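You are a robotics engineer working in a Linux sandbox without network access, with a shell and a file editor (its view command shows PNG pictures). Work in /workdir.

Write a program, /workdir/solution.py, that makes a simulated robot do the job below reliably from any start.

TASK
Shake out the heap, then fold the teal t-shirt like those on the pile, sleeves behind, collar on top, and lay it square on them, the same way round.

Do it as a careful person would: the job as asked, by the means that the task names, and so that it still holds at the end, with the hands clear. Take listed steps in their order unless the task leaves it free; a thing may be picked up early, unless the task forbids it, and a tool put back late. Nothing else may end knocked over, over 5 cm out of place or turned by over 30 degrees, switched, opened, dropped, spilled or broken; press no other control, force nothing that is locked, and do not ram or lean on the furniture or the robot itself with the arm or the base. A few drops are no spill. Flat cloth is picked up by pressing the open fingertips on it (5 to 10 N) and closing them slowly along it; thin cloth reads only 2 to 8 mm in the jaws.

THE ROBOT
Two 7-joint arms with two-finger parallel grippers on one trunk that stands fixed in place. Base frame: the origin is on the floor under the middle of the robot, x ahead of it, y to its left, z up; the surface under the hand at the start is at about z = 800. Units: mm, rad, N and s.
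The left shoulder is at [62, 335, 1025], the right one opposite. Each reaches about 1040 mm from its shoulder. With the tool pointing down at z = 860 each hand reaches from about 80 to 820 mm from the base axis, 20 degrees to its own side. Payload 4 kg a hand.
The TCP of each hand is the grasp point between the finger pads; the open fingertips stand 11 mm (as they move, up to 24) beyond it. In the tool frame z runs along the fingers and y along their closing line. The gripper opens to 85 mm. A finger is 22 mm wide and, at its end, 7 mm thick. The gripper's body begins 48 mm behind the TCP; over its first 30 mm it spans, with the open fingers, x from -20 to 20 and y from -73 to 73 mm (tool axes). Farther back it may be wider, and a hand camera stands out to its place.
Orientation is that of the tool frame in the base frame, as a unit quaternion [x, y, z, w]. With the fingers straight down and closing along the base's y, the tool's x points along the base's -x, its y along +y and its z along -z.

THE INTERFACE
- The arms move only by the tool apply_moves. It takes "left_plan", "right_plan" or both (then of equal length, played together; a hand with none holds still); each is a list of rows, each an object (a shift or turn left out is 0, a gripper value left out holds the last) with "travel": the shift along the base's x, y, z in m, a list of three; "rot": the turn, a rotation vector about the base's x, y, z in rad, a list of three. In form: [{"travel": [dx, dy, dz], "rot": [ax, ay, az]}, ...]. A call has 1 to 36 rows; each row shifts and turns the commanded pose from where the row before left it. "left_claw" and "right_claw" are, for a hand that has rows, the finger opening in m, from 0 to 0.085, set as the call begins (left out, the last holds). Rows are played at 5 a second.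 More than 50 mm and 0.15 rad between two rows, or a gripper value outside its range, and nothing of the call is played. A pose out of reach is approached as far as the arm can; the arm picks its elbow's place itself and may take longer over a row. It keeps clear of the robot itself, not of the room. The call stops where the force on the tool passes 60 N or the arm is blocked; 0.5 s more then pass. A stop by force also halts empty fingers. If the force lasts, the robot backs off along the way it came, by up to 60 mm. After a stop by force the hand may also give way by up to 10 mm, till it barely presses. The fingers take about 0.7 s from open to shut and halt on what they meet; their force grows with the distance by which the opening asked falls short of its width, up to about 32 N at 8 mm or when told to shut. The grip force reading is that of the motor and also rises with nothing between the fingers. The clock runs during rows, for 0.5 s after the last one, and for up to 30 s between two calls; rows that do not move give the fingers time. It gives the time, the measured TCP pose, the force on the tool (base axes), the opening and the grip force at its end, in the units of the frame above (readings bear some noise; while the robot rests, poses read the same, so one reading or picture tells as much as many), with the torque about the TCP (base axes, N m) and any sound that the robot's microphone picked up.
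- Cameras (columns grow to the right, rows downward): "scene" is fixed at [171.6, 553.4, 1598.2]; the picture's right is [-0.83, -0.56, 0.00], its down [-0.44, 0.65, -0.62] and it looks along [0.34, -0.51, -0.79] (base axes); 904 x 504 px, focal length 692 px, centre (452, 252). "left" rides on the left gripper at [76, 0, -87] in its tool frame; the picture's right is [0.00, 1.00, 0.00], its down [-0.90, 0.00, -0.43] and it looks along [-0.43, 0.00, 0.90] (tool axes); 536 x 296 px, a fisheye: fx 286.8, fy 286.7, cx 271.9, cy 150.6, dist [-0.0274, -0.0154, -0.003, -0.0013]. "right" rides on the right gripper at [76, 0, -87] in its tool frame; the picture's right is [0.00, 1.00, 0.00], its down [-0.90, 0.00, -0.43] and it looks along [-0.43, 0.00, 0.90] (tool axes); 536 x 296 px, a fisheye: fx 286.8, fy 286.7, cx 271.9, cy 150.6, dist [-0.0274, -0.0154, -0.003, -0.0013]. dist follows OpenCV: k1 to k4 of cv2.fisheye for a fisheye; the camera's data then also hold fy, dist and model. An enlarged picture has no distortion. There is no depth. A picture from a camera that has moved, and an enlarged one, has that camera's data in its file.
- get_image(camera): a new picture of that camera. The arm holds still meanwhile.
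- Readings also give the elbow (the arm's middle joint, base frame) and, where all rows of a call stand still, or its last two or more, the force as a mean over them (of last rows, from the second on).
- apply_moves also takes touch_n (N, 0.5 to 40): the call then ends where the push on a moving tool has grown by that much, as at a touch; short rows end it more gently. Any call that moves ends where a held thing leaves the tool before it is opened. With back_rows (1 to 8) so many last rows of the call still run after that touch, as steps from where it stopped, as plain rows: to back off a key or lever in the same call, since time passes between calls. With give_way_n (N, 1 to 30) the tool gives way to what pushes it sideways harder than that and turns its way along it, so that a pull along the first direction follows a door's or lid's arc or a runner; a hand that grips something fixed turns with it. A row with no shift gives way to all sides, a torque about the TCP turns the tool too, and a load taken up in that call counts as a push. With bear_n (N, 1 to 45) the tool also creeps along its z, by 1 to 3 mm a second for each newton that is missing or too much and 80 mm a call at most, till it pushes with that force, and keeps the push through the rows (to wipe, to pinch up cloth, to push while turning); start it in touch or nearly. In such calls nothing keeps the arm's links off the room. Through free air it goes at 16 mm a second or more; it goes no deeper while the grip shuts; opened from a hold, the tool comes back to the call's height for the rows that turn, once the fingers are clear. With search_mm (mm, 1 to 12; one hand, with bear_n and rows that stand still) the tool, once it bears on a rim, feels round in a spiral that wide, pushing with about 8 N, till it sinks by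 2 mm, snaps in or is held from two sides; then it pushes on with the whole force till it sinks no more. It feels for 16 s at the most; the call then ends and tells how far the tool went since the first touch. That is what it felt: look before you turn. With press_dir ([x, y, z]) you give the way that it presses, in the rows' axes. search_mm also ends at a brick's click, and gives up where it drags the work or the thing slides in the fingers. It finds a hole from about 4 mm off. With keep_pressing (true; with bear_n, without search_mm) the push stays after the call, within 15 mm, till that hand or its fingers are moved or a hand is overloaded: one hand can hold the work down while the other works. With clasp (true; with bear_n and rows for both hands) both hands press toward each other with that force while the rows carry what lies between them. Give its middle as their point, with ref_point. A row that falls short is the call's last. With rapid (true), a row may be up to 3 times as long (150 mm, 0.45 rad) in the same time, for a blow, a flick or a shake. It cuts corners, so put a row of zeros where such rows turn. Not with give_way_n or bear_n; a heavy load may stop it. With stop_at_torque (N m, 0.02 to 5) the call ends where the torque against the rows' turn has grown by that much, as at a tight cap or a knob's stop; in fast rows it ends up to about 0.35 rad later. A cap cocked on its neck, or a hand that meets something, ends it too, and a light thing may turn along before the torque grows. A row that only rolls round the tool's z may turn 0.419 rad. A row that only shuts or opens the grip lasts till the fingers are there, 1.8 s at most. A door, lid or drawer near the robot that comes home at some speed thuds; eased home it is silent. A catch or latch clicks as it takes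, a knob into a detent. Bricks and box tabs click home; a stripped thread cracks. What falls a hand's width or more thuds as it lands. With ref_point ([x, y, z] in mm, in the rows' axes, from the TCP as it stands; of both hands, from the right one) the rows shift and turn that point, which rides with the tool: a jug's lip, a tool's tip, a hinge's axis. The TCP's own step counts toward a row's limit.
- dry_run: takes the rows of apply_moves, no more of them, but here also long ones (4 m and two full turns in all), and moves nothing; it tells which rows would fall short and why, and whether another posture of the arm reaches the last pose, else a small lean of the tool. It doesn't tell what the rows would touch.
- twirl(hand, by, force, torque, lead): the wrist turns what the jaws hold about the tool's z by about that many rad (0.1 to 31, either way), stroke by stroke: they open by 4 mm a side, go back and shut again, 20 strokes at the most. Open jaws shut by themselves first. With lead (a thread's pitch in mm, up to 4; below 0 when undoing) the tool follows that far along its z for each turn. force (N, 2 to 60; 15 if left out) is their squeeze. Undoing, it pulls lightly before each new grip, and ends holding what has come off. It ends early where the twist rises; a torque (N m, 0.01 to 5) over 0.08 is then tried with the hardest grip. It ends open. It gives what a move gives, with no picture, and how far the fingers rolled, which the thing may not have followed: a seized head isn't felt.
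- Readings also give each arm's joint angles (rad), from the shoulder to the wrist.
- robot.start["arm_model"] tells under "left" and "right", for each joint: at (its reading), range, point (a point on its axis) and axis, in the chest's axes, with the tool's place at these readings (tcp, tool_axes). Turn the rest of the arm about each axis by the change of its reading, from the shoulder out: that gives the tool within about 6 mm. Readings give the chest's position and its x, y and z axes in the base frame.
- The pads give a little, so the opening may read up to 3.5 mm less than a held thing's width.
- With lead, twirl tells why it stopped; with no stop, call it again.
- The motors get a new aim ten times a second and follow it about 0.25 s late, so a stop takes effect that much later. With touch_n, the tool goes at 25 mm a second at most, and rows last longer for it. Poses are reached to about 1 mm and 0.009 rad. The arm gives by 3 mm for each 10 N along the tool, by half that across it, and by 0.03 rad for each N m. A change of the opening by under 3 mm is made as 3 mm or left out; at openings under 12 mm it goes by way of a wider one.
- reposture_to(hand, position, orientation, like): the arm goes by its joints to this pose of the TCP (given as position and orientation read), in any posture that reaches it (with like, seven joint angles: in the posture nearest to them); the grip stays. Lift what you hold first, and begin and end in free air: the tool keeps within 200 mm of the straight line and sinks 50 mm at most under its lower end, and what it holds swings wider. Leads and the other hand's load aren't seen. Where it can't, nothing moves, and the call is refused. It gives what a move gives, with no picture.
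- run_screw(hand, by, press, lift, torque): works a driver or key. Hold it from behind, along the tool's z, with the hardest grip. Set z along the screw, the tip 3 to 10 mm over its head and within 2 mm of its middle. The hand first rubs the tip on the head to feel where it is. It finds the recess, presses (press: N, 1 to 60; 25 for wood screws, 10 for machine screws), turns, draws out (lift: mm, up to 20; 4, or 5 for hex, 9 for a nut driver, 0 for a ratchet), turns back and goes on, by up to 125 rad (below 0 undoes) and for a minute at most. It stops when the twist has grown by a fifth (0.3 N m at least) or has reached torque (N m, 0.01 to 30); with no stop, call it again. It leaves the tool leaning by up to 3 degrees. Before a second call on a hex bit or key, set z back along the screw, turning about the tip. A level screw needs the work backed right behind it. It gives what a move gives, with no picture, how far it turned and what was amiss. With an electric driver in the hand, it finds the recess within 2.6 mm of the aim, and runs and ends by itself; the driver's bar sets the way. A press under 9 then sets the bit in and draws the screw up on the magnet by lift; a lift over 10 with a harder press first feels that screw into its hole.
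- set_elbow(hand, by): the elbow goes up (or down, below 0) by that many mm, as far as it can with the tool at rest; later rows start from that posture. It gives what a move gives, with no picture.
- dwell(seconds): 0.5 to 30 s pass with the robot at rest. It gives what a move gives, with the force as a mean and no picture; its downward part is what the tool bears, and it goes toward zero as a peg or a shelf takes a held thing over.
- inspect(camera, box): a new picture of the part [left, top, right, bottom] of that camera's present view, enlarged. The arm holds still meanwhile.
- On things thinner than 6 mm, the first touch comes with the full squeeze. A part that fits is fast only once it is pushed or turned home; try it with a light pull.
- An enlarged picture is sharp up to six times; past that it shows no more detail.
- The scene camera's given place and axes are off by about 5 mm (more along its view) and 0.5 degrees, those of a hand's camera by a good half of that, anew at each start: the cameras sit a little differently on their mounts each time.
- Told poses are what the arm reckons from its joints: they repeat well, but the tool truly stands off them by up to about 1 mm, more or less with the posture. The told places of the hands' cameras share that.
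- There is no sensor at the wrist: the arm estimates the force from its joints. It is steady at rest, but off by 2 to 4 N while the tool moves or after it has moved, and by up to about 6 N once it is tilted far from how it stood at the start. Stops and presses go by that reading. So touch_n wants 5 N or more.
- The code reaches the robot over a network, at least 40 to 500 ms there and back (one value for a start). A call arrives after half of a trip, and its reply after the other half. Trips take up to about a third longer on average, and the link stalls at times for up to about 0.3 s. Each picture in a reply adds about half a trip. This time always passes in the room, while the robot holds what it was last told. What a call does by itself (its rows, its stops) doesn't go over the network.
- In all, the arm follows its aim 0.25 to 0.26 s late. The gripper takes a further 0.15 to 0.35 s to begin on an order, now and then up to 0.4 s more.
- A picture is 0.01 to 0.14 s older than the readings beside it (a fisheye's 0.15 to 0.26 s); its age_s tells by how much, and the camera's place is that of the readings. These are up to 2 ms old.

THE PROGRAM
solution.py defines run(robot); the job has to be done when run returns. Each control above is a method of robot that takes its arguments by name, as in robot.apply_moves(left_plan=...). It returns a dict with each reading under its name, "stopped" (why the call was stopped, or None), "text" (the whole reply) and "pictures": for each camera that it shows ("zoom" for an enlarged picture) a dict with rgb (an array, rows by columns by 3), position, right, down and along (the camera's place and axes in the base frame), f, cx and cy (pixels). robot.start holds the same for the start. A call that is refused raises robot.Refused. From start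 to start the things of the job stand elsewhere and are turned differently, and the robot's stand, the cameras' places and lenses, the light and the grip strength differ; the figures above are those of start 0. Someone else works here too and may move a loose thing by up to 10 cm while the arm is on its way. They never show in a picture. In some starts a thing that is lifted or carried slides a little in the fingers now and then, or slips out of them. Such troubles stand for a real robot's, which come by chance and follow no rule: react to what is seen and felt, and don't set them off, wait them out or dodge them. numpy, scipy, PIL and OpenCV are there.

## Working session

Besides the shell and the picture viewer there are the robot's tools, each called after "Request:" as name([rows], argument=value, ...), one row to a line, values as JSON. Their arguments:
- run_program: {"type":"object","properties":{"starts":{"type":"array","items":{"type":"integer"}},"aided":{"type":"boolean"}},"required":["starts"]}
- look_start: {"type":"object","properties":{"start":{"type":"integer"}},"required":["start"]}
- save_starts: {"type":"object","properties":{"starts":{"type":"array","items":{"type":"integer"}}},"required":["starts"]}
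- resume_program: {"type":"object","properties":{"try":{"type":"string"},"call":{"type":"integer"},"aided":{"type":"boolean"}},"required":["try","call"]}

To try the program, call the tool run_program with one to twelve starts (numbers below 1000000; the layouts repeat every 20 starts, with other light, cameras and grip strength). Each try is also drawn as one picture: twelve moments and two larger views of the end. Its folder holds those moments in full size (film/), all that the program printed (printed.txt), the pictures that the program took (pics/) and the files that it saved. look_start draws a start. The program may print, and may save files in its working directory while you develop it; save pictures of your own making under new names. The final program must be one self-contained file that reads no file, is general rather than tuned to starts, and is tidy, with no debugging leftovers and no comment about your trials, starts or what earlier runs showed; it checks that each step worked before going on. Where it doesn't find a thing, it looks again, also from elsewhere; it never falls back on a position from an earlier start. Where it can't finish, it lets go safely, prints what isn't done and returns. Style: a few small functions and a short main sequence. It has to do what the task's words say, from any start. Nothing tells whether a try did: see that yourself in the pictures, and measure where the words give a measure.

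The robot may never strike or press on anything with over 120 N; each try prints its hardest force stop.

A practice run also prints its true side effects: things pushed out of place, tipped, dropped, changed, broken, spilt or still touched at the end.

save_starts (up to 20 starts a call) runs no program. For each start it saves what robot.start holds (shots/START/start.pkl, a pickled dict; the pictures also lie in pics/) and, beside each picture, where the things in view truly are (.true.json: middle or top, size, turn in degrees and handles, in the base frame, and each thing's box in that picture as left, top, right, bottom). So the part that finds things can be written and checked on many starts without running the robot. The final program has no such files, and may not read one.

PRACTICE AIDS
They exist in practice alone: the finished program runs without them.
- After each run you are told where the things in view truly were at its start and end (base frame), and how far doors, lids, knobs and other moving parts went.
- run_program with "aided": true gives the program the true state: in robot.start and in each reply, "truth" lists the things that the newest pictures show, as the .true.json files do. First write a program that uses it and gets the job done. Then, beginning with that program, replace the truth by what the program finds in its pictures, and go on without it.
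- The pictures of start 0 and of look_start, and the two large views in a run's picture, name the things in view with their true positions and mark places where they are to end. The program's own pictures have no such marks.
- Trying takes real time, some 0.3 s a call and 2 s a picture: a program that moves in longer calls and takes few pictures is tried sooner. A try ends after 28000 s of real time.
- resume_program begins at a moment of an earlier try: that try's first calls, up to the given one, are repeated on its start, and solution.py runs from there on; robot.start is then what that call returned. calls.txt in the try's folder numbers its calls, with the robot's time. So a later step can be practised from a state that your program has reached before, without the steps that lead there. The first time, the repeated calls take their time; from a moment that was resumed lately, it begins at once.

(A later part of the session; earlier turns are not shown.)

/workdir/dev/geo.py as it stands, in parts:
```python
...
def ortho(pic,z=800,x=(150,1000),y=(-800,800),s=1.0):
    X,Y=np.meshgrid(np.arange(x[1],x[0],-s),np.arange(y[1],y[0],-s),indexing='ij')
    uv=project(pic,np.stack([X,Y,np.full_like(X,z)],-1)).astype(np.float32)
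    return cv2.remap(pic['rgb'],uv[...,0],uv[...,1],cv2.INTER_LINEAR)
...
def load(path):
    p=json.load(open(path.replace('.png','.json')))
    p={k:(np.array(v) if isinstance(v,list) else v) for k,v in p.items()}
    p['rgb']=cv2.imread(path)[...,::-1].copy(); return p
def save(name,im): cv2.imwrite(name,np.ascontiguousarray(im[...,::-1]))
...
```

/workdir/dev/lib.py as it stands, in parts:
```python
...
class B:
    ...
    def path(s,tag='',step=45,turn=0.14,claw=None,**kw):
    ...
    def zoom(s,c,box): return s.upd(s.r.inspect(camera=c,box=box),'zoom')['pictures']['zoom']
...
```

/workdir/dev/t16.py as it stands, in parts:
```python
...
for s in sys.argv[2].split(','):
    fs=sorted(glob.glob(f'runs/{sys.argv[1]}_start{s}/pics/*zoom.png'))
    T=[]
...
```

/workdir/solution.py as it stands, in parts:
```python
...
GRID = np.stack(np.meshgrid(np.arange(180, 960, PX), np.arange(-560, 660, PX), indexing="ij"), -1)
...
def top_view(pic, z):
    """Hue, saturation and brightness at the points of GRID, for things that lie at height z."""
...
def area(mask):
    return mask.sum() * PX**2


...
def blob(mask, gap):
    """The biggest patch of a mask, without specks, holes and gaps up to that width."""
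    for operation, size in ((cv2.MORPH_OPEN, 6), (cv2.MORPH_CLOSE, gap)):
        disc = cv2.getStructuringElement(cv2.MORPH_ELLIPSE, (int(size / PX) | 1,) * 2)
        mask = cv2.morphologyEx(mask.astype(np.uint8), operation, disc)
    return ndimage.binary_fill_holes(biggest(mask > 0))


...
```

View /workdir/pics/v.png

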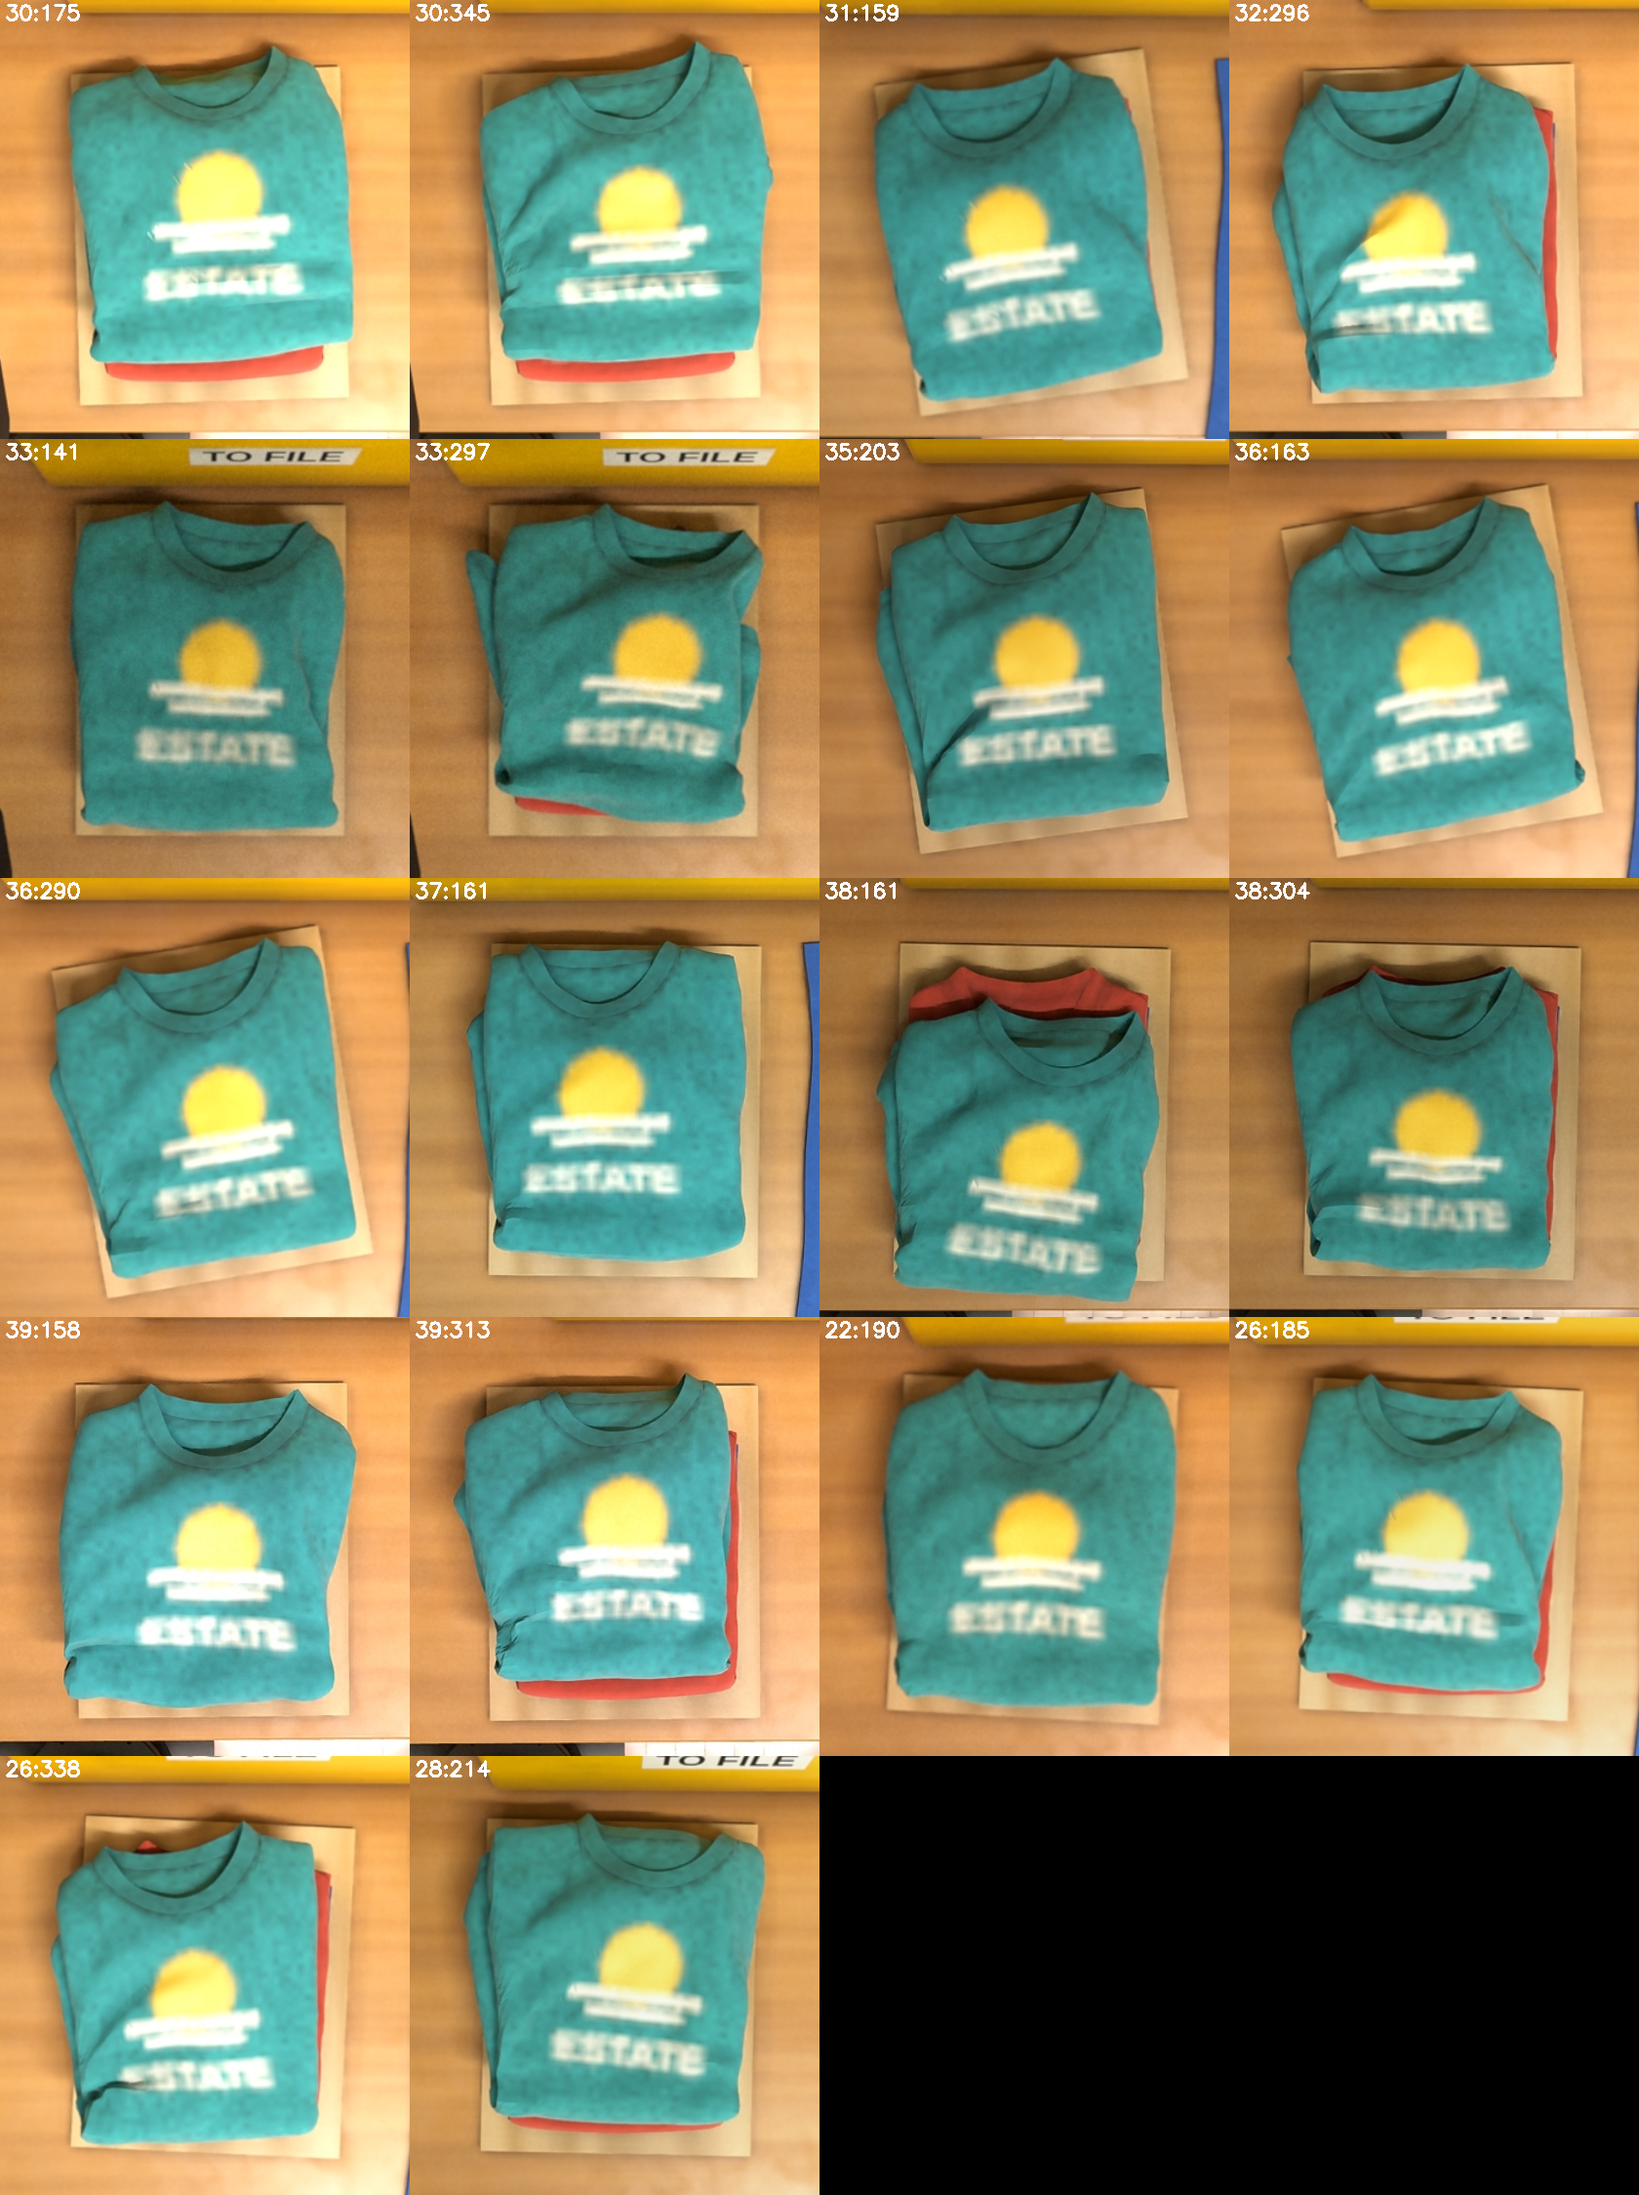

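```bash
cd /workdir; cat > dev/t17.py <<'E'
import sys,glob,os; sys.path.insert(0,'dev'); sys.path.insert(0,'.')
from geo import load,save
from solution import *
T=[]
for d in sorted(glob.glob('runs/01[67]_start*')):
    fs=[f for f in sorted(glob.glob(d+'/pics/*zoom.png'))]
    for f in fs:
        p=load(f); c=p['position']
        if c[1]<-100 and p['f']<400 and abs(c[1]+320)<15:
            hue,sat,val=top_view(p,845)
            face=blob(((hue < 7) | (hue > 168)) & (sat > 110) & (val > 40) & (GRID[..., 0] > 290), 14)
            if area(face)<20000: continue
            m=GRID[face].mean(0); r=np.linalg.norm(GRID-m-(-5,0),axis=2)
            sun=(r<14); 
            q=lambda M:[np.percentile(a[M],[5,50,95]).astype(int).tolist() for a in (hue,sat,val)]
            red=face&(np.abs(np.linalg.norm(GRID-m,axis=2)-80)<5)&(GRID[...,0]>m[0]-20)
            wood=(np.linalg.norm(GRID-(500,-50),axis=2)<30)
            h2=(hue+90)%180-90
            print(d[5:],'sun',q(sun),'red',np.percentile(h2[red],[5,50,95]).astype(int).tolist(),q(red)[1:],'wood',[x[1] for x in q(wood)])
            T.append(cv2.resize(p['rgb'],(300,222)))
            break
while len(T)%6: T.append(T[0]*0)
save('pics/v.png',np.vstack([np.hstack(T[i:i+6]) for i in range(0,len(T),6)]))
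E
python dev/t17.py
```

```text
016_start0 sun [[29, 29, 30], [156, 160, 163], [252, 254, 255]] red [3, 4, 4] [[162, 171, 178], [187, 214, 235]] wood [17, 152, 192]
016_start1 sun [[22, 22, 23], [192, 194, 197], [245, 248, 250]] red [3, 4, 4] [[174, 182, 189], [156, 182, 193]] wood [15, 162, 125]
016_start14 sun [[25, 26, 26], [177, 179, 180], [243, 245, 246]] red [3, 4, 4] [[158, 167, 175], [156, 181, 193]] wood [17, 145, 148]
016_start3 sun [[22, 23, 23], [204, 206, 208], [233, 235, 236]] red [3, 3, 4] [[168, 177, 184], [142, 163, 173]] wood [15, 157, 143]
016_start4 sun [[23, 24, 24], [183, 187, 191], [230, 231, 232]] red [3, 4, 4] [[167, 178, 183], [148, 168, 187]] wood [16, 156, 143]
016_start5 sun [[20, 20, 20], [210, 212, 214], [254, 255, 255]] red [3, 4, 4] [[184, 191, 197], [159, 182, 192]] wood [13, 174, 164]
016_start6 sun [[24, 24, 24], [166, 169, 171], [251, 253, 254]] red [4, 4, 4] [[171, 180, 186], [177, 201, 219]] wood [15, 159, 161]
016_start7 sun [[25, 25, 26], [165, 168, 172], [252, 254, 255]] red [3, 4, 4] [[169, 178, 185], [175, 202, 214]] wood [16, 159, 181]
016_start9 sun [[23, 23, 23], [193, 196, 197], [239, 240, 241]] red [3, 4, 4] [[170, 177, 184], [146, 172, 183]] wood [15, 157, 150]
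017_start22 sun [[21, 21, 21], [196, 197, 199], [243, 244, 246]] red [4, 4, 4] [[181, 190, 196], [159, 181, 193]] wood [14, 171, 162]
017_start26 sun [[27, 28, 28], [120, 122, 124], [239, 240, 241]] red [4, 4, 5] [[170, 181, 187], [193, 216, 229]] wood [16, 163, 195]
017_start28 sun [[26, 26, 26], [144, 146, 148], [251, 252, 253]] red [4, 4, 5] [[173, 183, 189], [187, 214, 228]] wood [16, 163, 181]
017_start30 sun [[28, 29, 29], [137, 141, 143], [254, 255, 255]] red [4, 4, 5] [[175, 184, 190], [200, 232, 248]] wood [15, 166, 207]
017_start31 sun [[27, 27, 28], [159, 164, 168], [254, 255, 255]] red [4, 4, 4] [[171, 181, 186], [190, 217, 240]] wood [16, 161, 191]
017_start32 sun [[30, 30, 30], [152, 155, 157], [254, 255, 255]] red [4, 4, 4] [[172, 180, 186], [205, 235, 250]] wood [15, 161, 197]
017_start33 sun [[21, 22, 22], [207, 209, 212], [250, 252, 255]] red [4, 4, 5] [[178, 187, 195], [159, 182, 197]] wood [15, 167, 159]
017_start35 sun [[22, 22, 22], [201, 202, 204], [254, 255, 255]] red [4, 4, 4] [[178, 185, 192], [159, 187, 201]] wood [15, 168, 163]
017_start36 sun [[28, 29, 29], [166, 171, 176], [254, 255, 255]] red [4, 4, 4] [[172, 181, 187], [201, 230, 253]] wood [15, 162, 186]
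017_start37 sun [[24, 25, 25], [169, 172, 177], [244, 246, 248]] red [4, 4, 4] [[167, 176, 183], [164, 187, 209]] wood [16, 155, 158]
017_start38 sun [[22, 22, 23], [209, 211, 214], [216, 218, 220]] red [4, 4, 5] [[176, 185, 193], [132, 154, 166]] wood [16, 166, 133]
017_start39 sun [[30, 30, 30], [116, 120, 122], [253, 255, 255]] red [3, 3, 4] [[171, 178, 185], [214, 245, 254]] wood [15, 160, 221]
```

View /workdir/pics/v.png

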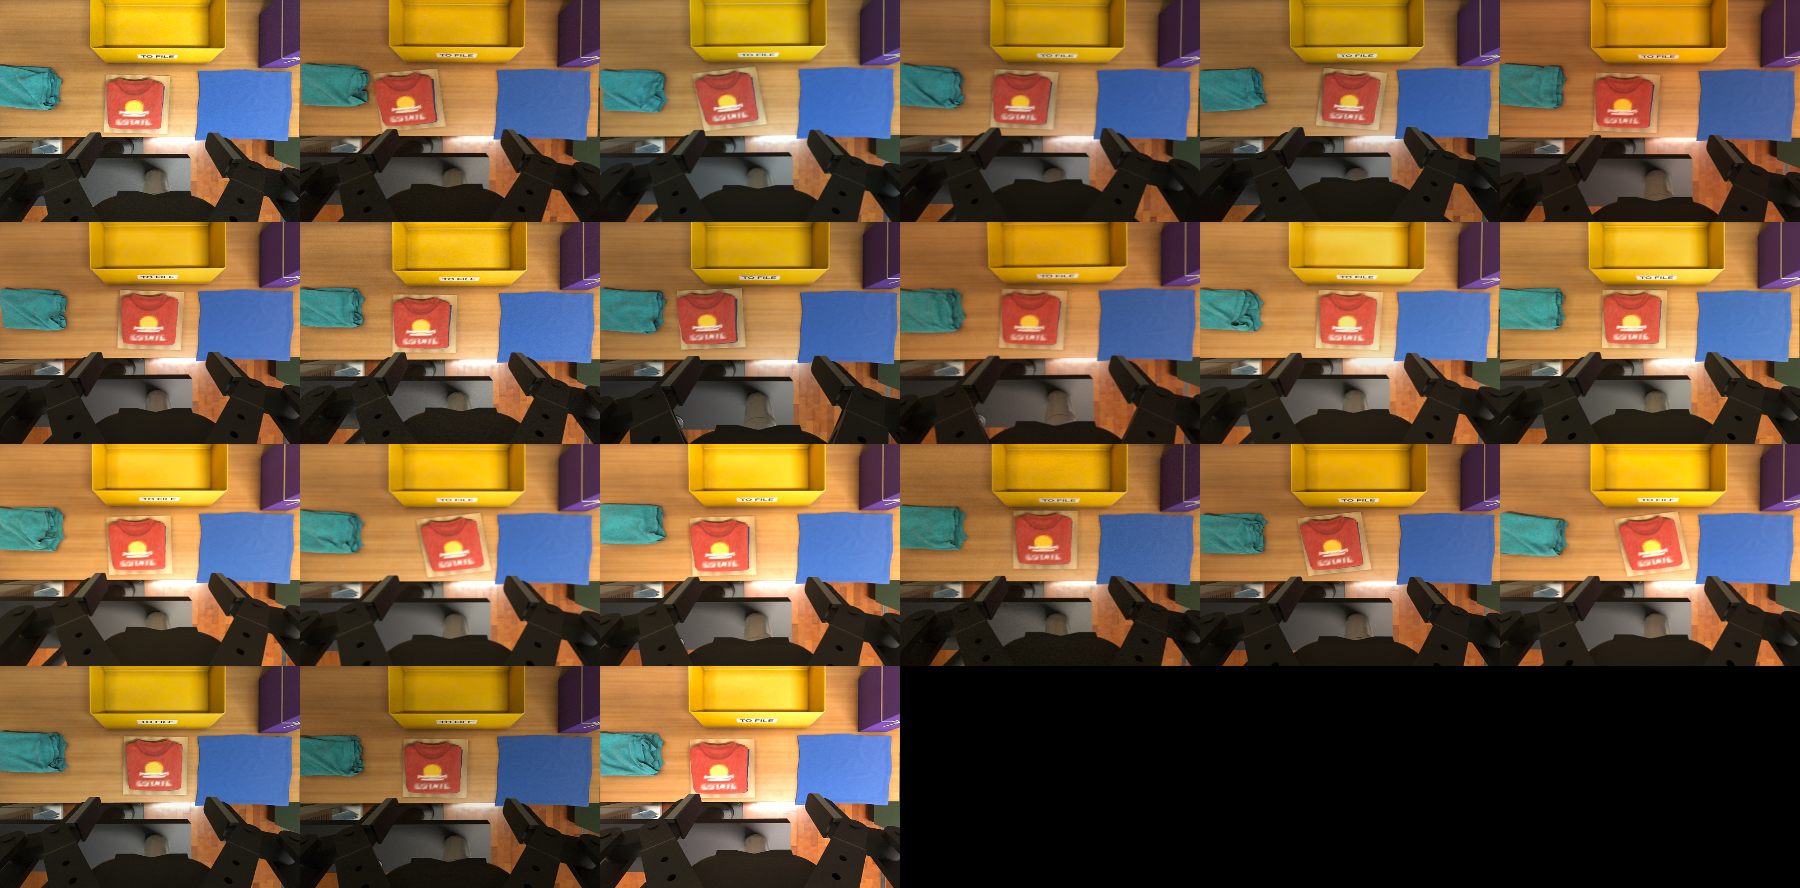

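```bash
cd /workdir; cat > dev/t18.py <<'E'
import sys,glob,os,re; sys.path.insert(0,'dev'); sys.path.insert(0,'.')
from geo import load,save
from solution import *
def pr(p,z):
    hue,sat,val=top_view(p,z)
    red=((hue < 9) | (hue > 168)) & (sat > 110) & (val > 40) & (GRID[..., 0] > 290)
    face=blob(red, 14)
    m=ndimage.binary_erosion(face,iterations=3)&~red&(val>np.median(val[face]))
    return GRID[m].mean(0),area(m),GRID[face].mean(0),area(face)
for d in sorted(glob.glob('runs/01[467]_start*')):
    fs=[f for f in sorted(glob.glob(d+'/pics/*zoom.png'))]
    ps=[load(f) for f in fs]
    for a,b in zip(ps,ps[1:]):
        if abs(a['position'][1]+180)<15 and abs(b['position'][1]+320)<15 and a['f']<400:
            low,high=(pr(a,z)[0][1]-pr(b,z)[0][1] for z in (800,850))
            z=800+50*low/(low-high)
            low,high=(pr(a,z)[2][1]-pr(b,z)[2][1] for z in (800,850))
            z2=800+50*low/(low-high)
            A,B=pr(a,z),pr(b,z)
            print(d[5:],round(z,1),round(z2,1),np.round(A[0]-A[2]),np.round(B[0]-B[2]),A[1],B[1],A[3],B[3])
E
python dev/t18.py
```

```text
014_start1 843.3 838.4 [-33.  -3.] [-33.  -1.] 5844.0 5880.0 35768.0 36336.0
014_start19 843.3 838.4 [-37.   1.] [-37.   2.] 6300.0 6384.0 35796.0 36312.0
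014_start3 837.6 832.7 [-36.   3.] [-36.   4.] 6484.0 6528.0 36284.0 36480.0
014_start4 837.5 833.7 [-35.   4.] [-36.   6.] 6500.0 6500.0 36220.0 36184.0
014_start5 845.3 838.1 [-28.   1.] [-28.   3.] 4980.0 4980.0 36136.0 36712.0
014_start6 842.6 840.0 [-35.   2.] [-35.   3.] 6232.0 6172.0 36144.0 36232.0
014_start7 843.6 838.7 [-36.   2.] [-35.   3.] 6320.0 6152.0 35588.0 35916.0
014_start8 846.2 840.5 [-37.   1.] [-37.   3.] 6716.0 6728.0 35480.0 35680.0
016_start0 845.5 840.0 [-38.   2.] [-38.   3.] 6620.0 6652.0 35448.0 35652.0
016_start1 842.5 837.5 [-33.  -3.] [-33.  -2.] 5864.0 5856.0 35896.0 36484.0
016_start14 842.3 837.0 [-39.  -5.] [-39.  -4.] 7160.0 7160.0 35716.0 35760.0
016_start3 838.8 833.0 [-36.   3.] [-36.   5.] 6468.0 6476.0 36012.0 36424.0
016_start4 838.8 834.7 [-36.   4.] [-36.   5.] 6456.0 6440.0 36016.0 36012.0
016_start5 844.6 838.8 [-28.   1.] [-28.   3.] 5004.0 4988.0 36196.0 36704.0
016_start6 842.3 839.7 [-35.   2.] [-35.   3.] 6220.0 6152.0 36136.0 36284.0
016_start7 845.2 840.1 [-35.   2.] [-35.   3.] 6188.0 6132.0 35352.0 35656.0
016_start9 851.4 848.3 [-36.  -1.] [-36.   1.] 6284.0 6240.0 36064.0 36184.0
017_start22 849.1 840.7 [-29.   1.] [-29.   4.] 5364.0 5368.0 36396.0 36492.0
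017_start26 843.4 837.0 [-37.   1.] [-37.   3.] 6568.0 6484.0 35496.0 35672.0
017_start26 841.7 835.5 [-37.   1.] [-37.   3.] 6612.0 6500.0 35708.0 35940.0
017_start28 845.4 836.6 [-34.   1.] [-35.   3.] 6140.0 6152.0 35424.0 35792.0
017_start30 839.8 833.9 [-37.  -1.] [-36.   1.] 4828.0 6256.0 36028.0 36360.0
017_start30 840.3 834.6 [-37.  -1.] [-36.   1.] 5368.0 6264.0 35848.0 36216.0
017_start31 843.4 841.3 [-35.  -5.] [-36.  -4.] 6432.0 6412.0 36132.0 36112.0
017_start31 843.8 840.7 [-35.  -5.] [-35.  -4.] 6408.0 6288.0 36044.0 36028.0
017_start32 845.7 839.8 [-35.  -0.] [-36.   2.] 6152.0 6288.0 35808.0 36156.0
017_start33 838.5 834.0 [-30.  -0.] [-30.   1.] 5628.0 5604.0 36456.0 36456.0
017_start33 841.0 834.9 [-30.  -0.] [-30.   1.] 5564.0 5452.0 36120.0 36136.0
017_start35 843.8 838.1 [-32.  -4.] [-31.  -3.] 5644.0 5520.0 35972.0 36352.0
017_start36 843.5 840.0 [-37.  -6.] [-36.  -5.] 6064.0 6336.0 36124.0 36036.0
017_start36 842.9 838.9 [-37.  -6.] [-35.  -5.] 5716.0 6252.0 36168.0 36220.0
017_start37 842.5 840.7 [-36.   1.] [-36.   2.] 6440.0 6424.0 36068.0 35916.0
017_start38 844.6 840.0 [-34.   1.] [-33.   3.] 5896.0 5812.0 35688.0 36184.0
017_start38 844.5 839.5 [-33.   1.] [-33.   3.] 5820.0 5784.0 35724.0 36316.0
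017_start39 849.2 844.5 [-37.   1.] [-38.   2.] 6132.0 5860.0 35584.0 35824.0
017_start39 845.4 842.0 [-37.   1.] [-39.   3.] 5424.0 4272.0 35992.0 36312.0
```

```bash
cd /workdir; cat > dev/t19.py <<'E'
import sys,glob,os; sys.path.insert(0,'dev')
from geo import *
# pairs strip, bundle, pile
T=[]
for s in sys.argv[2].split(','):
    fs=sorted(glob.glob(f'runs/{sys.argv[1]}_start{s}/pics/*zoom.png')); ps=[load(f) for f in fs]
    for i,p in enumerate(ps):
        c=p['position']
        if c[1]<-100 and p['f']>400:
            L=[q for q in ps[:i] if q['position'][1]>100 and q['f']>400][-2:]
            a=ortho(L[0],812,x=(385,645),y=(-40,430),s=1.0)[:260,:470]; b=ortho(L[1],818,x=(385,645),y=(-40,230),s=1.0)[:260,:270]
            im=ortho(p,865,x=(c[0]-105,c[0]+155),y=(c[1]-125,c[1]+125),s=1.0)[:260,:250]
            t=np.hstack([a,b,np.rot90(im,-1)[:, :260] if 0 else im]).copy()
            cv2.putText(t,s+':'+os.path.basename(fs[i])[:3],(5,20),0,0.7,(255,255,255),2); T.append(t)
while len(T)%2: T.append(T[0]*0)
save('pics/v.png',np.vstack([np.hstack(T[i:i+2]) for i in range(0,len(T),2)]))
E
python dev/t19.py 017 30,31,32,33,35,36,37,38,39,22,26,28
```

```text
(no output)
```

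View /workdir/pics/v.png

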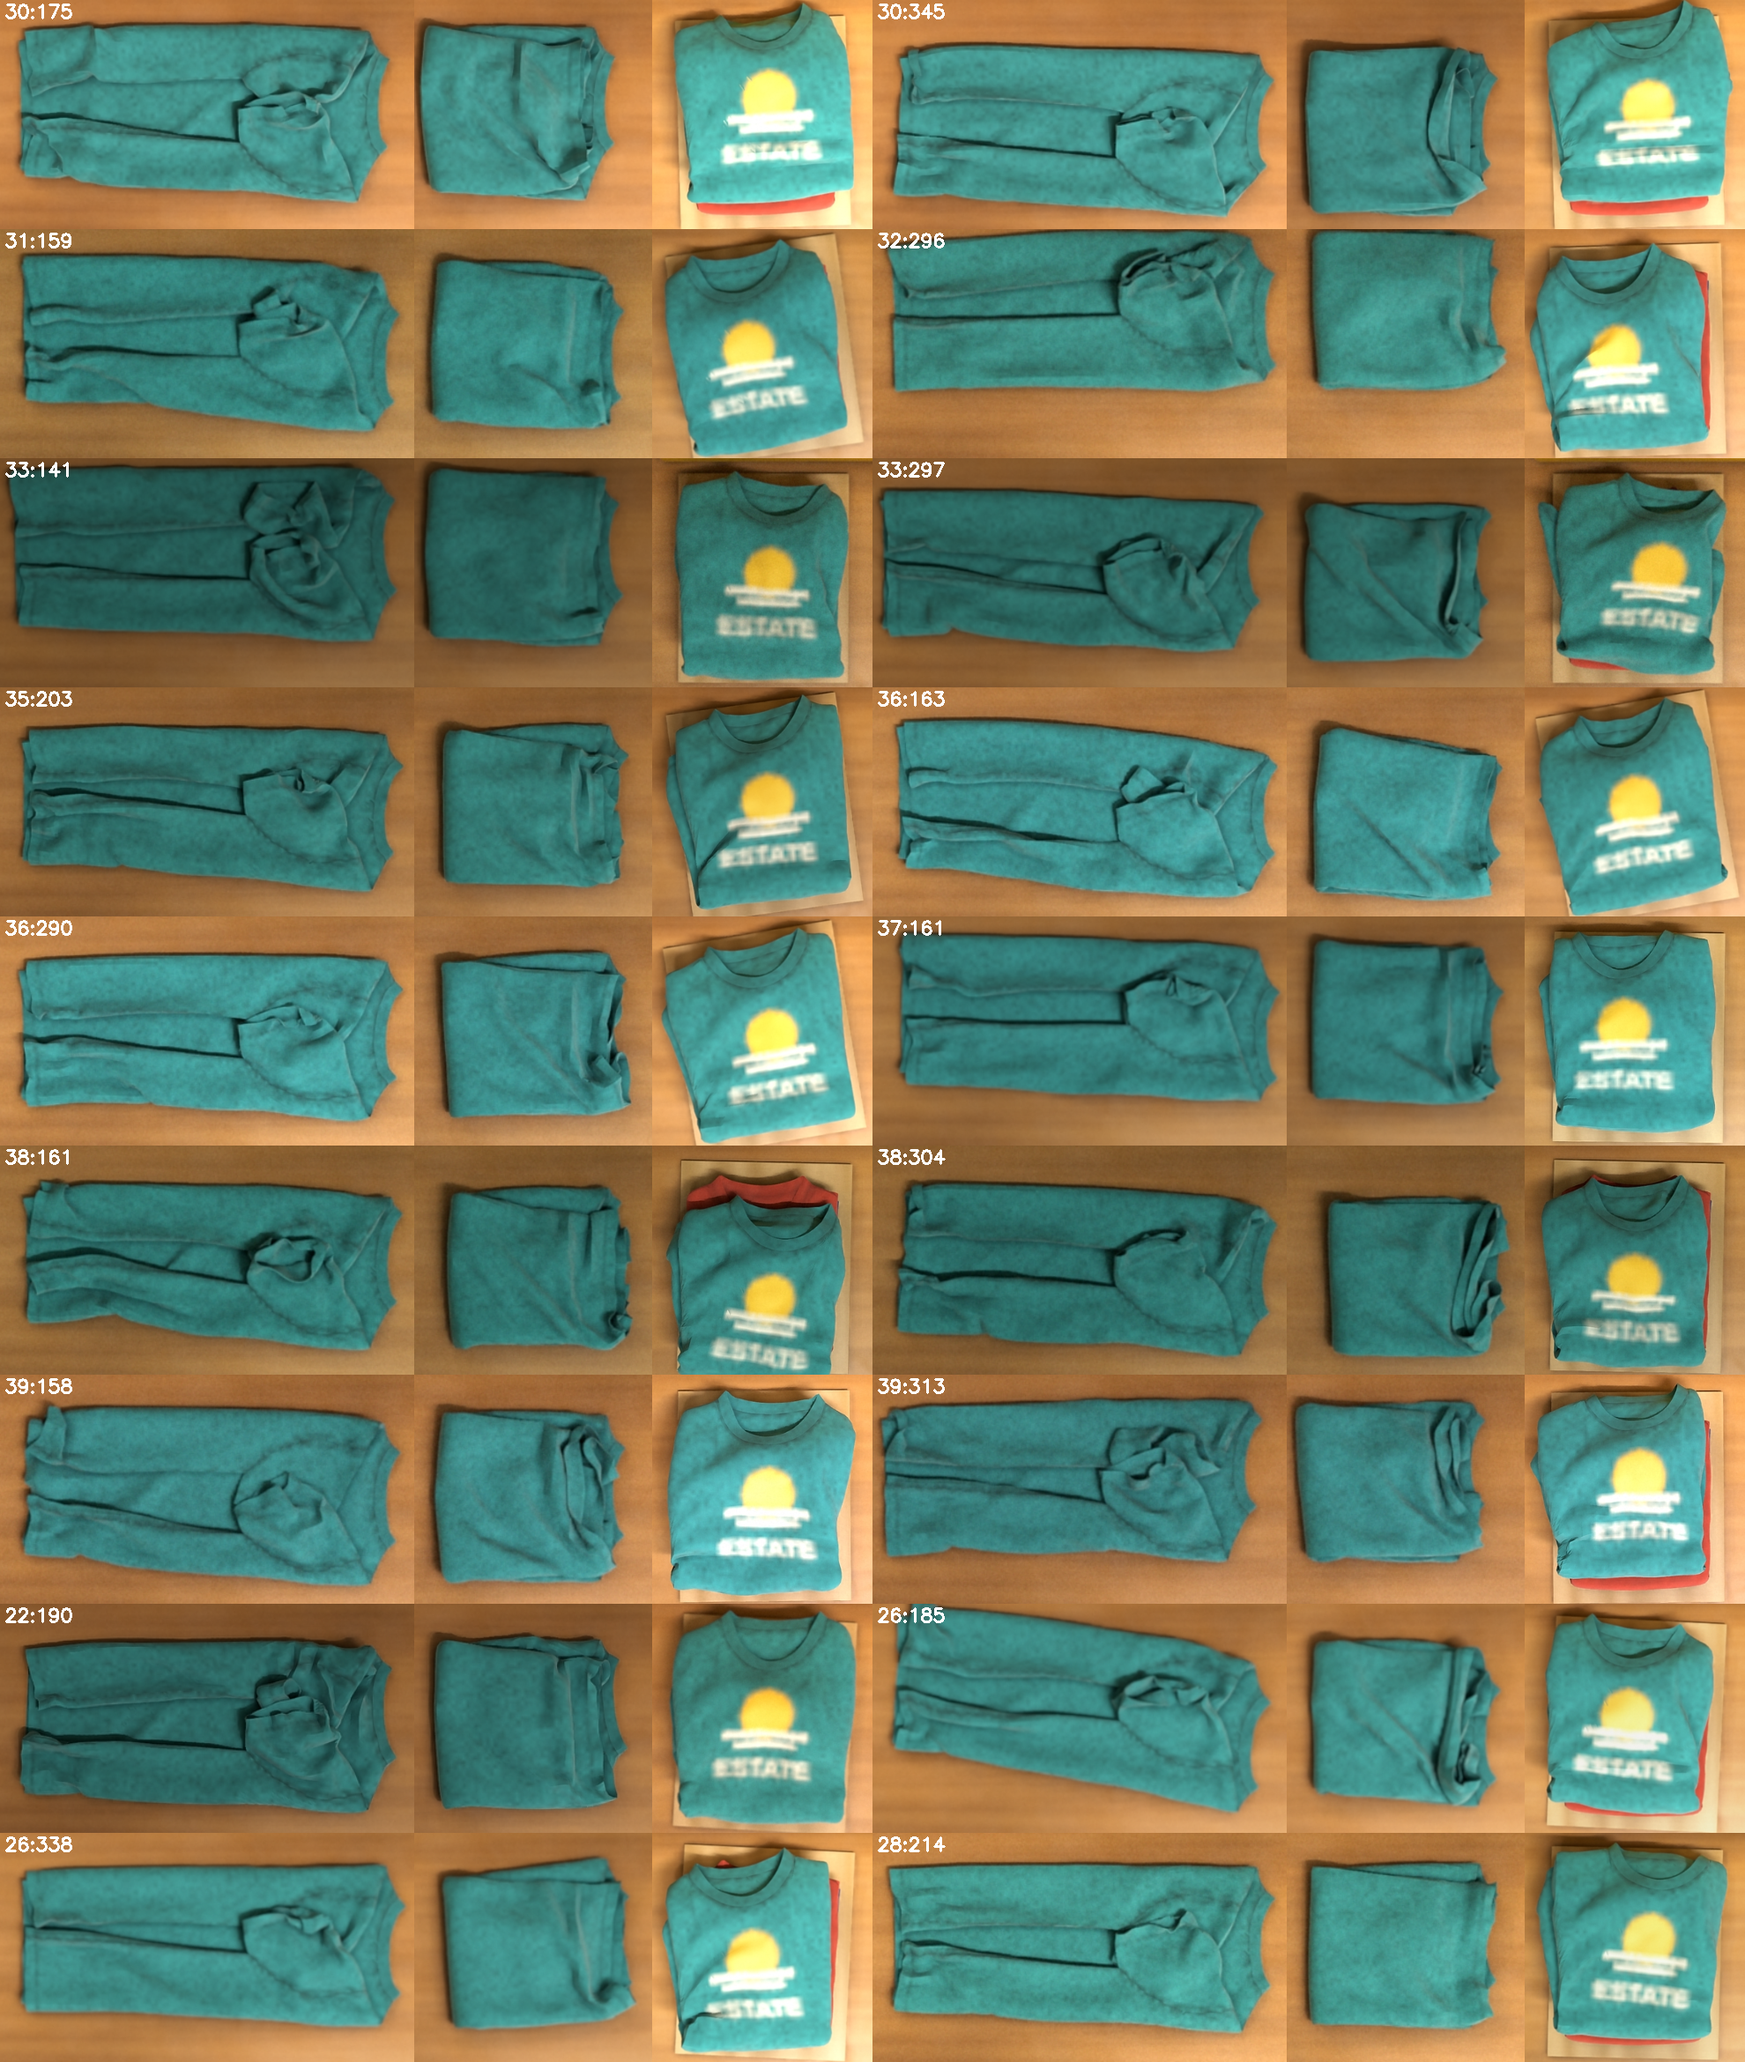

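```bash
cd /workdir; for s in 38 28 30; do awk '/^PILE/{f=1} /^CHECK/{f=0; print; exit} f' runs/017_start$s/log.txt | grep -v '^      q' | cut -c1-330 | sed 's/apply_m //; s/ w=[0-9]*//; s/<fold_and_stack//'; done; cat runs/017_start38/calls.txt | sed -n '118,132p' | cut -c1-200; ls runs/017_start38/pics | sed -n '1,400p' | grep -E '^1(5|6)' | tr '\n' ' '
```

```text
PILE [[445.2, -249.7], -0.6, [224.6, 187.0], [435.0, -248.6], 843.4]
#116 t=273.9 repostu reposture<pick_up L[390, 230, 1311, 25, 0, 0] f[-2, -1, 1] o85.3 R[381, -320, 1180, 25, 0, 0] f[-1, 0, 1] o85.3  
#117 t=277.8 reach<pinch L[449, 177, 894, 25, 5, 12] f[-1, 0, 1] o50.5 R[585, 177, 893, 10, 2, 12] f[0, 0, 1] o50.5  
#118 t=280.0 pinch<pick_up L[450, 177, 827, 25, 5, 12] f[-2, -1, 0] o50.5 R[584, 177, 823, 10, 2, 12] f[-1, -1, -2] o50.5  
#119 t=282.5 pinch<pick_up L[450, 176, 809, 26, 5, 12] f[-3, 2, 6] o50.8 R[585, 178, 802, 10, 2, 12] f[-1, -2, 10] o51.3  
#120 t=285.0 close<pinch L[451, 176, 811, 26, 5, 12] f[-3, 1, 12] o8.4 R[587, 178, 806, 10, 2, 12] f[0, 2, 9] o7.5  
PICK 8.4 7.5 [[440.0, 175.0], [574.0, 175.0]]
#121 t=287.6 pick_up L[413, 1, 1097, 25, 5, 12] f[0, 0, -1] o8.1 R[547, 2, 1086, 10, 2, 12] f[-2, -1, 0] o7.5  
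LIFTED 8.1 7.5
#122 t=292.9 lay_on_pile L[566, -194, 1109, 35, -26, -79] f[-2, -1, 2] o7.5 R[567, -330, 1104, 32, -11, -78] f[-1, 2, 1] o6.7  
#123 t=297.0 lay_on_pile L[377, -194, 877, 13, -26, -79] f[0, -3, 2] o7.5 R[378, -329, 873, 10, -10, -79] f[0, 1, 0] o6.4  
#124 t=298.5 lay_on_pile L[377, -194, 877, 13, -26, -79] f[-1, -3, 1] o31.6 R[378, -329, 873, 10, -10, -79] f[0, 1, 0] o31.6  
#125 t=299.8 lay_on_pile L[368, -192, 964, 11, -26, -79] f[-1, 0, 1] o31.6 R[368, -328, 959, 8, -11, -79] f[0, 2, -3] o31.6  
#126 t=303.3 reach<check_pile L[389, 229, 1310, 25, 0, 0] f[-1, 0, 1] o85.3 R[406, -250, 1179, 25, 0, 0] f[1, 2, 0] o85.3  
#128 t=304.6 inspect picture<check_pile L[389, 229, 1310, 25, 0, 0] f[-1, 0, 0] o85.3 R[406, -250, 1179, 25, 0, 0] f[1, 1, 0] o85.3  
   TRUTH {'own_corners': [[503.0, -197.0, 849.0], [508.0, -292.0, 859.0], [427.0, -233.0, 859.0], [449.0, -271.0, 858.0]], 'neck': [516.0, -276.0, 851.0], 'lies_open': 0.26, 'top_z': 889.0, 'corners': [[313.0, -325.0, 865.0], [523.0, -333.0, 856.0], [498.0, -151.0, 838.0], [326.0, -162.0, 859.0]]}
CHECK [[-34.0, 14.0], [20.0, -1.0]] [211. 200.] 0.856 452.0 [-23. -10.]
PILE [[468.0, -251.0], 0.0, [226.0, 188.0], [460.6, -248.6], 840.4]
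#166 t=331.2 repostu reposture<pick_up L[390, 230, 1310, 25, 0, 0] f[0, 2, 2] o85.3 R[380, -321, 1180, 25, 0, 0] f[-1, 0, -1] o84.8  
#167 t=334.6 reach<pinch L[459, 191, 894, 25, 5, 12] f[0, 0, 1] o50.4 R[598, 192, 893, 14, 3, 12] f[0, -1, 0] o50.0  
#168 t=335.9 pinch<pick_up L[460, 192, 827, 25, 5, 12] f[0, 0, 2] o50.4 R[599, 191, 824, 13, 3, 12] f[0, -2, -2] o50.0  
#169 t=338.2 pinch<pick_up L[459, 191, 812, 25, 5, 12] f[1, 0, 5] o50.4 R[600, 191, 806, 14, 3, 12] f[-2, -3, 9] o50.8  
#170 t=343.8 close<pinch L[461, 190, 813, 25, 6, 12] f[1, 0, 10] o6.9 R[601, 192, 809, 14, 3, 12] f[0, -2, 10] o7.1  
PICK 6.9 7.1 [[450.0, 189.0], [588.0, 189.0]]
#171 t=346.4 pick_up L[411, 16, 1099, 25, 5, 12] f[0, 1, 2] o6.4 R[549, 16, 1089, 14, 3, 12] f[1, -1, -1] o6.4  
LIFTED 6.4 6.4
#172 t=351.4 lay_on_pile L[590, -193, 1111, 35, -26, -78] f[2, -1, -2] o6.0 R[591, -333, 1107, 33, -14, -78] f[0, 1, 0] o5.6  
#173 t=354.6 lay_on_pile L[399, -193, 876, 14, -25, -78] f[0, -1, -1] o6.0 R[401, -333, 873, 11, -13, -78] f[0, -1, 0] o5.6  
#174 t=355.9 lay_on_pile L[399, -193, 876, 14, -25, -78] f[0, 0, -1] o32.1 R[401, -333, 873, 11, -13, -78] f[0, -2, 0] o31.6  
#175 t=356.9 lay_on_pile L[389, -193, 964, 12, -25, -78] f[0, -1, -2] o32.1 R[390, -333, 960, 9, -14, -78] f[2, 0, -2] o31.6  
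#176 t=360.3 reach<check_pile L[390, 230, 1310, 25, 0, 0] f[1, 0, 0] o84.8 R[429, -252, 1180, 25, 0, 0] f[-2, -2, 0] o85.3  
#178 t=361.4 inspect picture<check_pile L[390, 230, 1310, 25, 0, 0] f[1, 0, 0] o84.8 R[429, -252, 1180, 25, 0, 0] f[-1, -2, 0] o85.3  
   TRUTH {'own_corners': [[570.0, -160.0, 854.0], [566.0, -290.0, 853.0], [525.0, -213.0, 869.0], [531.0, -274.0, 856.0]], 'neck': [589.0, -283.0, 843.0], 'lies_open': 0.3, 'top_z': 885.0, 'corners': [[378.0, -333.0, 872.0], [577.0, -358.0, 839.0], [582.0, -165.0, 866.0], [383.0, -162.0, 863.0]]}
CHECK [[11.0, 15.0], [-17.0, 11.0]] [220. 214.] 0.857 20.0 [ 28. -21.]
PILE [[449.5, -265.6], 3.1, [233.3, 195.7], [443.6, -261.8], 820.1]
#130 t=274.7 repostu reposture<pick_up L[390, 230, 1310, 25, 0, 0] f[0, 0, 0] o84.8 R[380, -320, 1180, 25, 0, 0] f[0, 3, -1] o85.2  
#131 t=278.2 reach<pinch L[458, 200, 894, 26, -1, -2] f[0, 0, 1] o50.0 R[607, 205, 894, 22, -1, -2] f[0, 1, -1] o50.4  
#132 t=279.5 pinch<pick_up L[459, 202, 827, 26, -1, -2] f[0, 0, 1] o50.0 R[606, 204, 826, 22, -1, -2] f[-1, 2, 0] o50.4  
#133 t=281.9 pinch<pick_up L[459, 201, 810, 26, -1, -2] f[0, 0, 7] o50.0 R[607, 205, 809, 22, -1, -2] f[-1, 0, 9] o51.2  
#134 t=283.4 close<pinch L[460, 200, 812, 27, -1, -2] f[0, -2, 10] o6.8 R[608, 207, 812, 22, 0, -2] f[-1, 1, 10] o6.8  
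PICK 6.8 6.8 [[448.0, 201.0], [596.0, 205.0]]
#135 t=286.6 pick_up L[406, 27, 1097, 26, -1, -2] f[0, 1, -1] o6.8 R[554, 29, 1092, 22, -1, -2] f[-1, 1, -2] o6.4  
LIFTED 6.8 6.4
#136 t=292.4 lay_on_pile L[571, -197, 1098, 29, -25, -90] f[-2, 1, 1] o6.0 R[580, -343, 1097, 31, -21, -90] f[1, 1, -2] o6.0  
#137 t=295.5 lay_on_pile L[376, -208, 862, 9, -27, -90] f[7, 1, 11] o6.4 R[387, -353, 860, 10, -22, -91] f[6, 0, 12] o6.4  
#138 t=298.5 lay_on_pile L[377, -207, 865, 9, -27, -90] f[-1, 0, 0] o32.0 R[387, -353, 862, 10, -22, -91] f[0, 1, -2] o32.0  
#139 t=299.7 lay_on_pile L[355, -208, 933, 4, -26, -90] f[0, 2, -1] o32.0 R[366, -358, 935, 4, -22, -90] f[0, 1, -2] o32.0  
#140 t=303.3 reach<check_pile L[391, 229, 1309, 25, 0, 0] f[-1, 1, 0] o85.2 R[410, -266, 1180, 25, 0, 0] f[0, 1, -1] o85.2  
#142 t=304.4 inspect picture<check_pile L[391, 229, 1309, 25, 0, 0] f[-1, 1, 0] o85.2 R[410, -266, 1180, 25, 0, 0] f[0, 1, -1] o85.2  
   TRUTH {'own_corners': [[532.0, -225.0, 853.0], [532.0, -316.0, 856.0], [510.0, -255.0, 870.0], [484.0, -267.0, 852.0]], 'neck': [574.0, -263.0, 826.0], 'lies_open': 0.29, 'top_z': 883.0, 'corners': [[358.0, -185.0, 873.0], [373.0, -364.0, 866.0], [581.0, -341.0, 836.0], [553.0, -160.0, 842.0]]}
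CHECK [[19.0, 1.0], [-22.0, 9.0]] [230. 206.] 0.884 76.0 [ 45. -12.]
118 280.0 s apply_moves
119 282.5 s apply_moves
120 285.0 s apply_moves
121 287.6 s apply_moves
122 292.9 s apply_moves
123 297.0 s apply_moves
124 298.5 s apply_moves
125 299.8 s apply_moves
126 303.3 s apply_moves
127 304.6 s dwell
128 304.9 s inspect
129 305.3 s inspect
130 308.2 s apply_moves
131 309.8 s apply_moves
132 311.6 s apply_moves
161_zoom.json 161_zoom.png 162_zoom.json 162_zoom.png 167_zoom.json 167_zoom.png 
```

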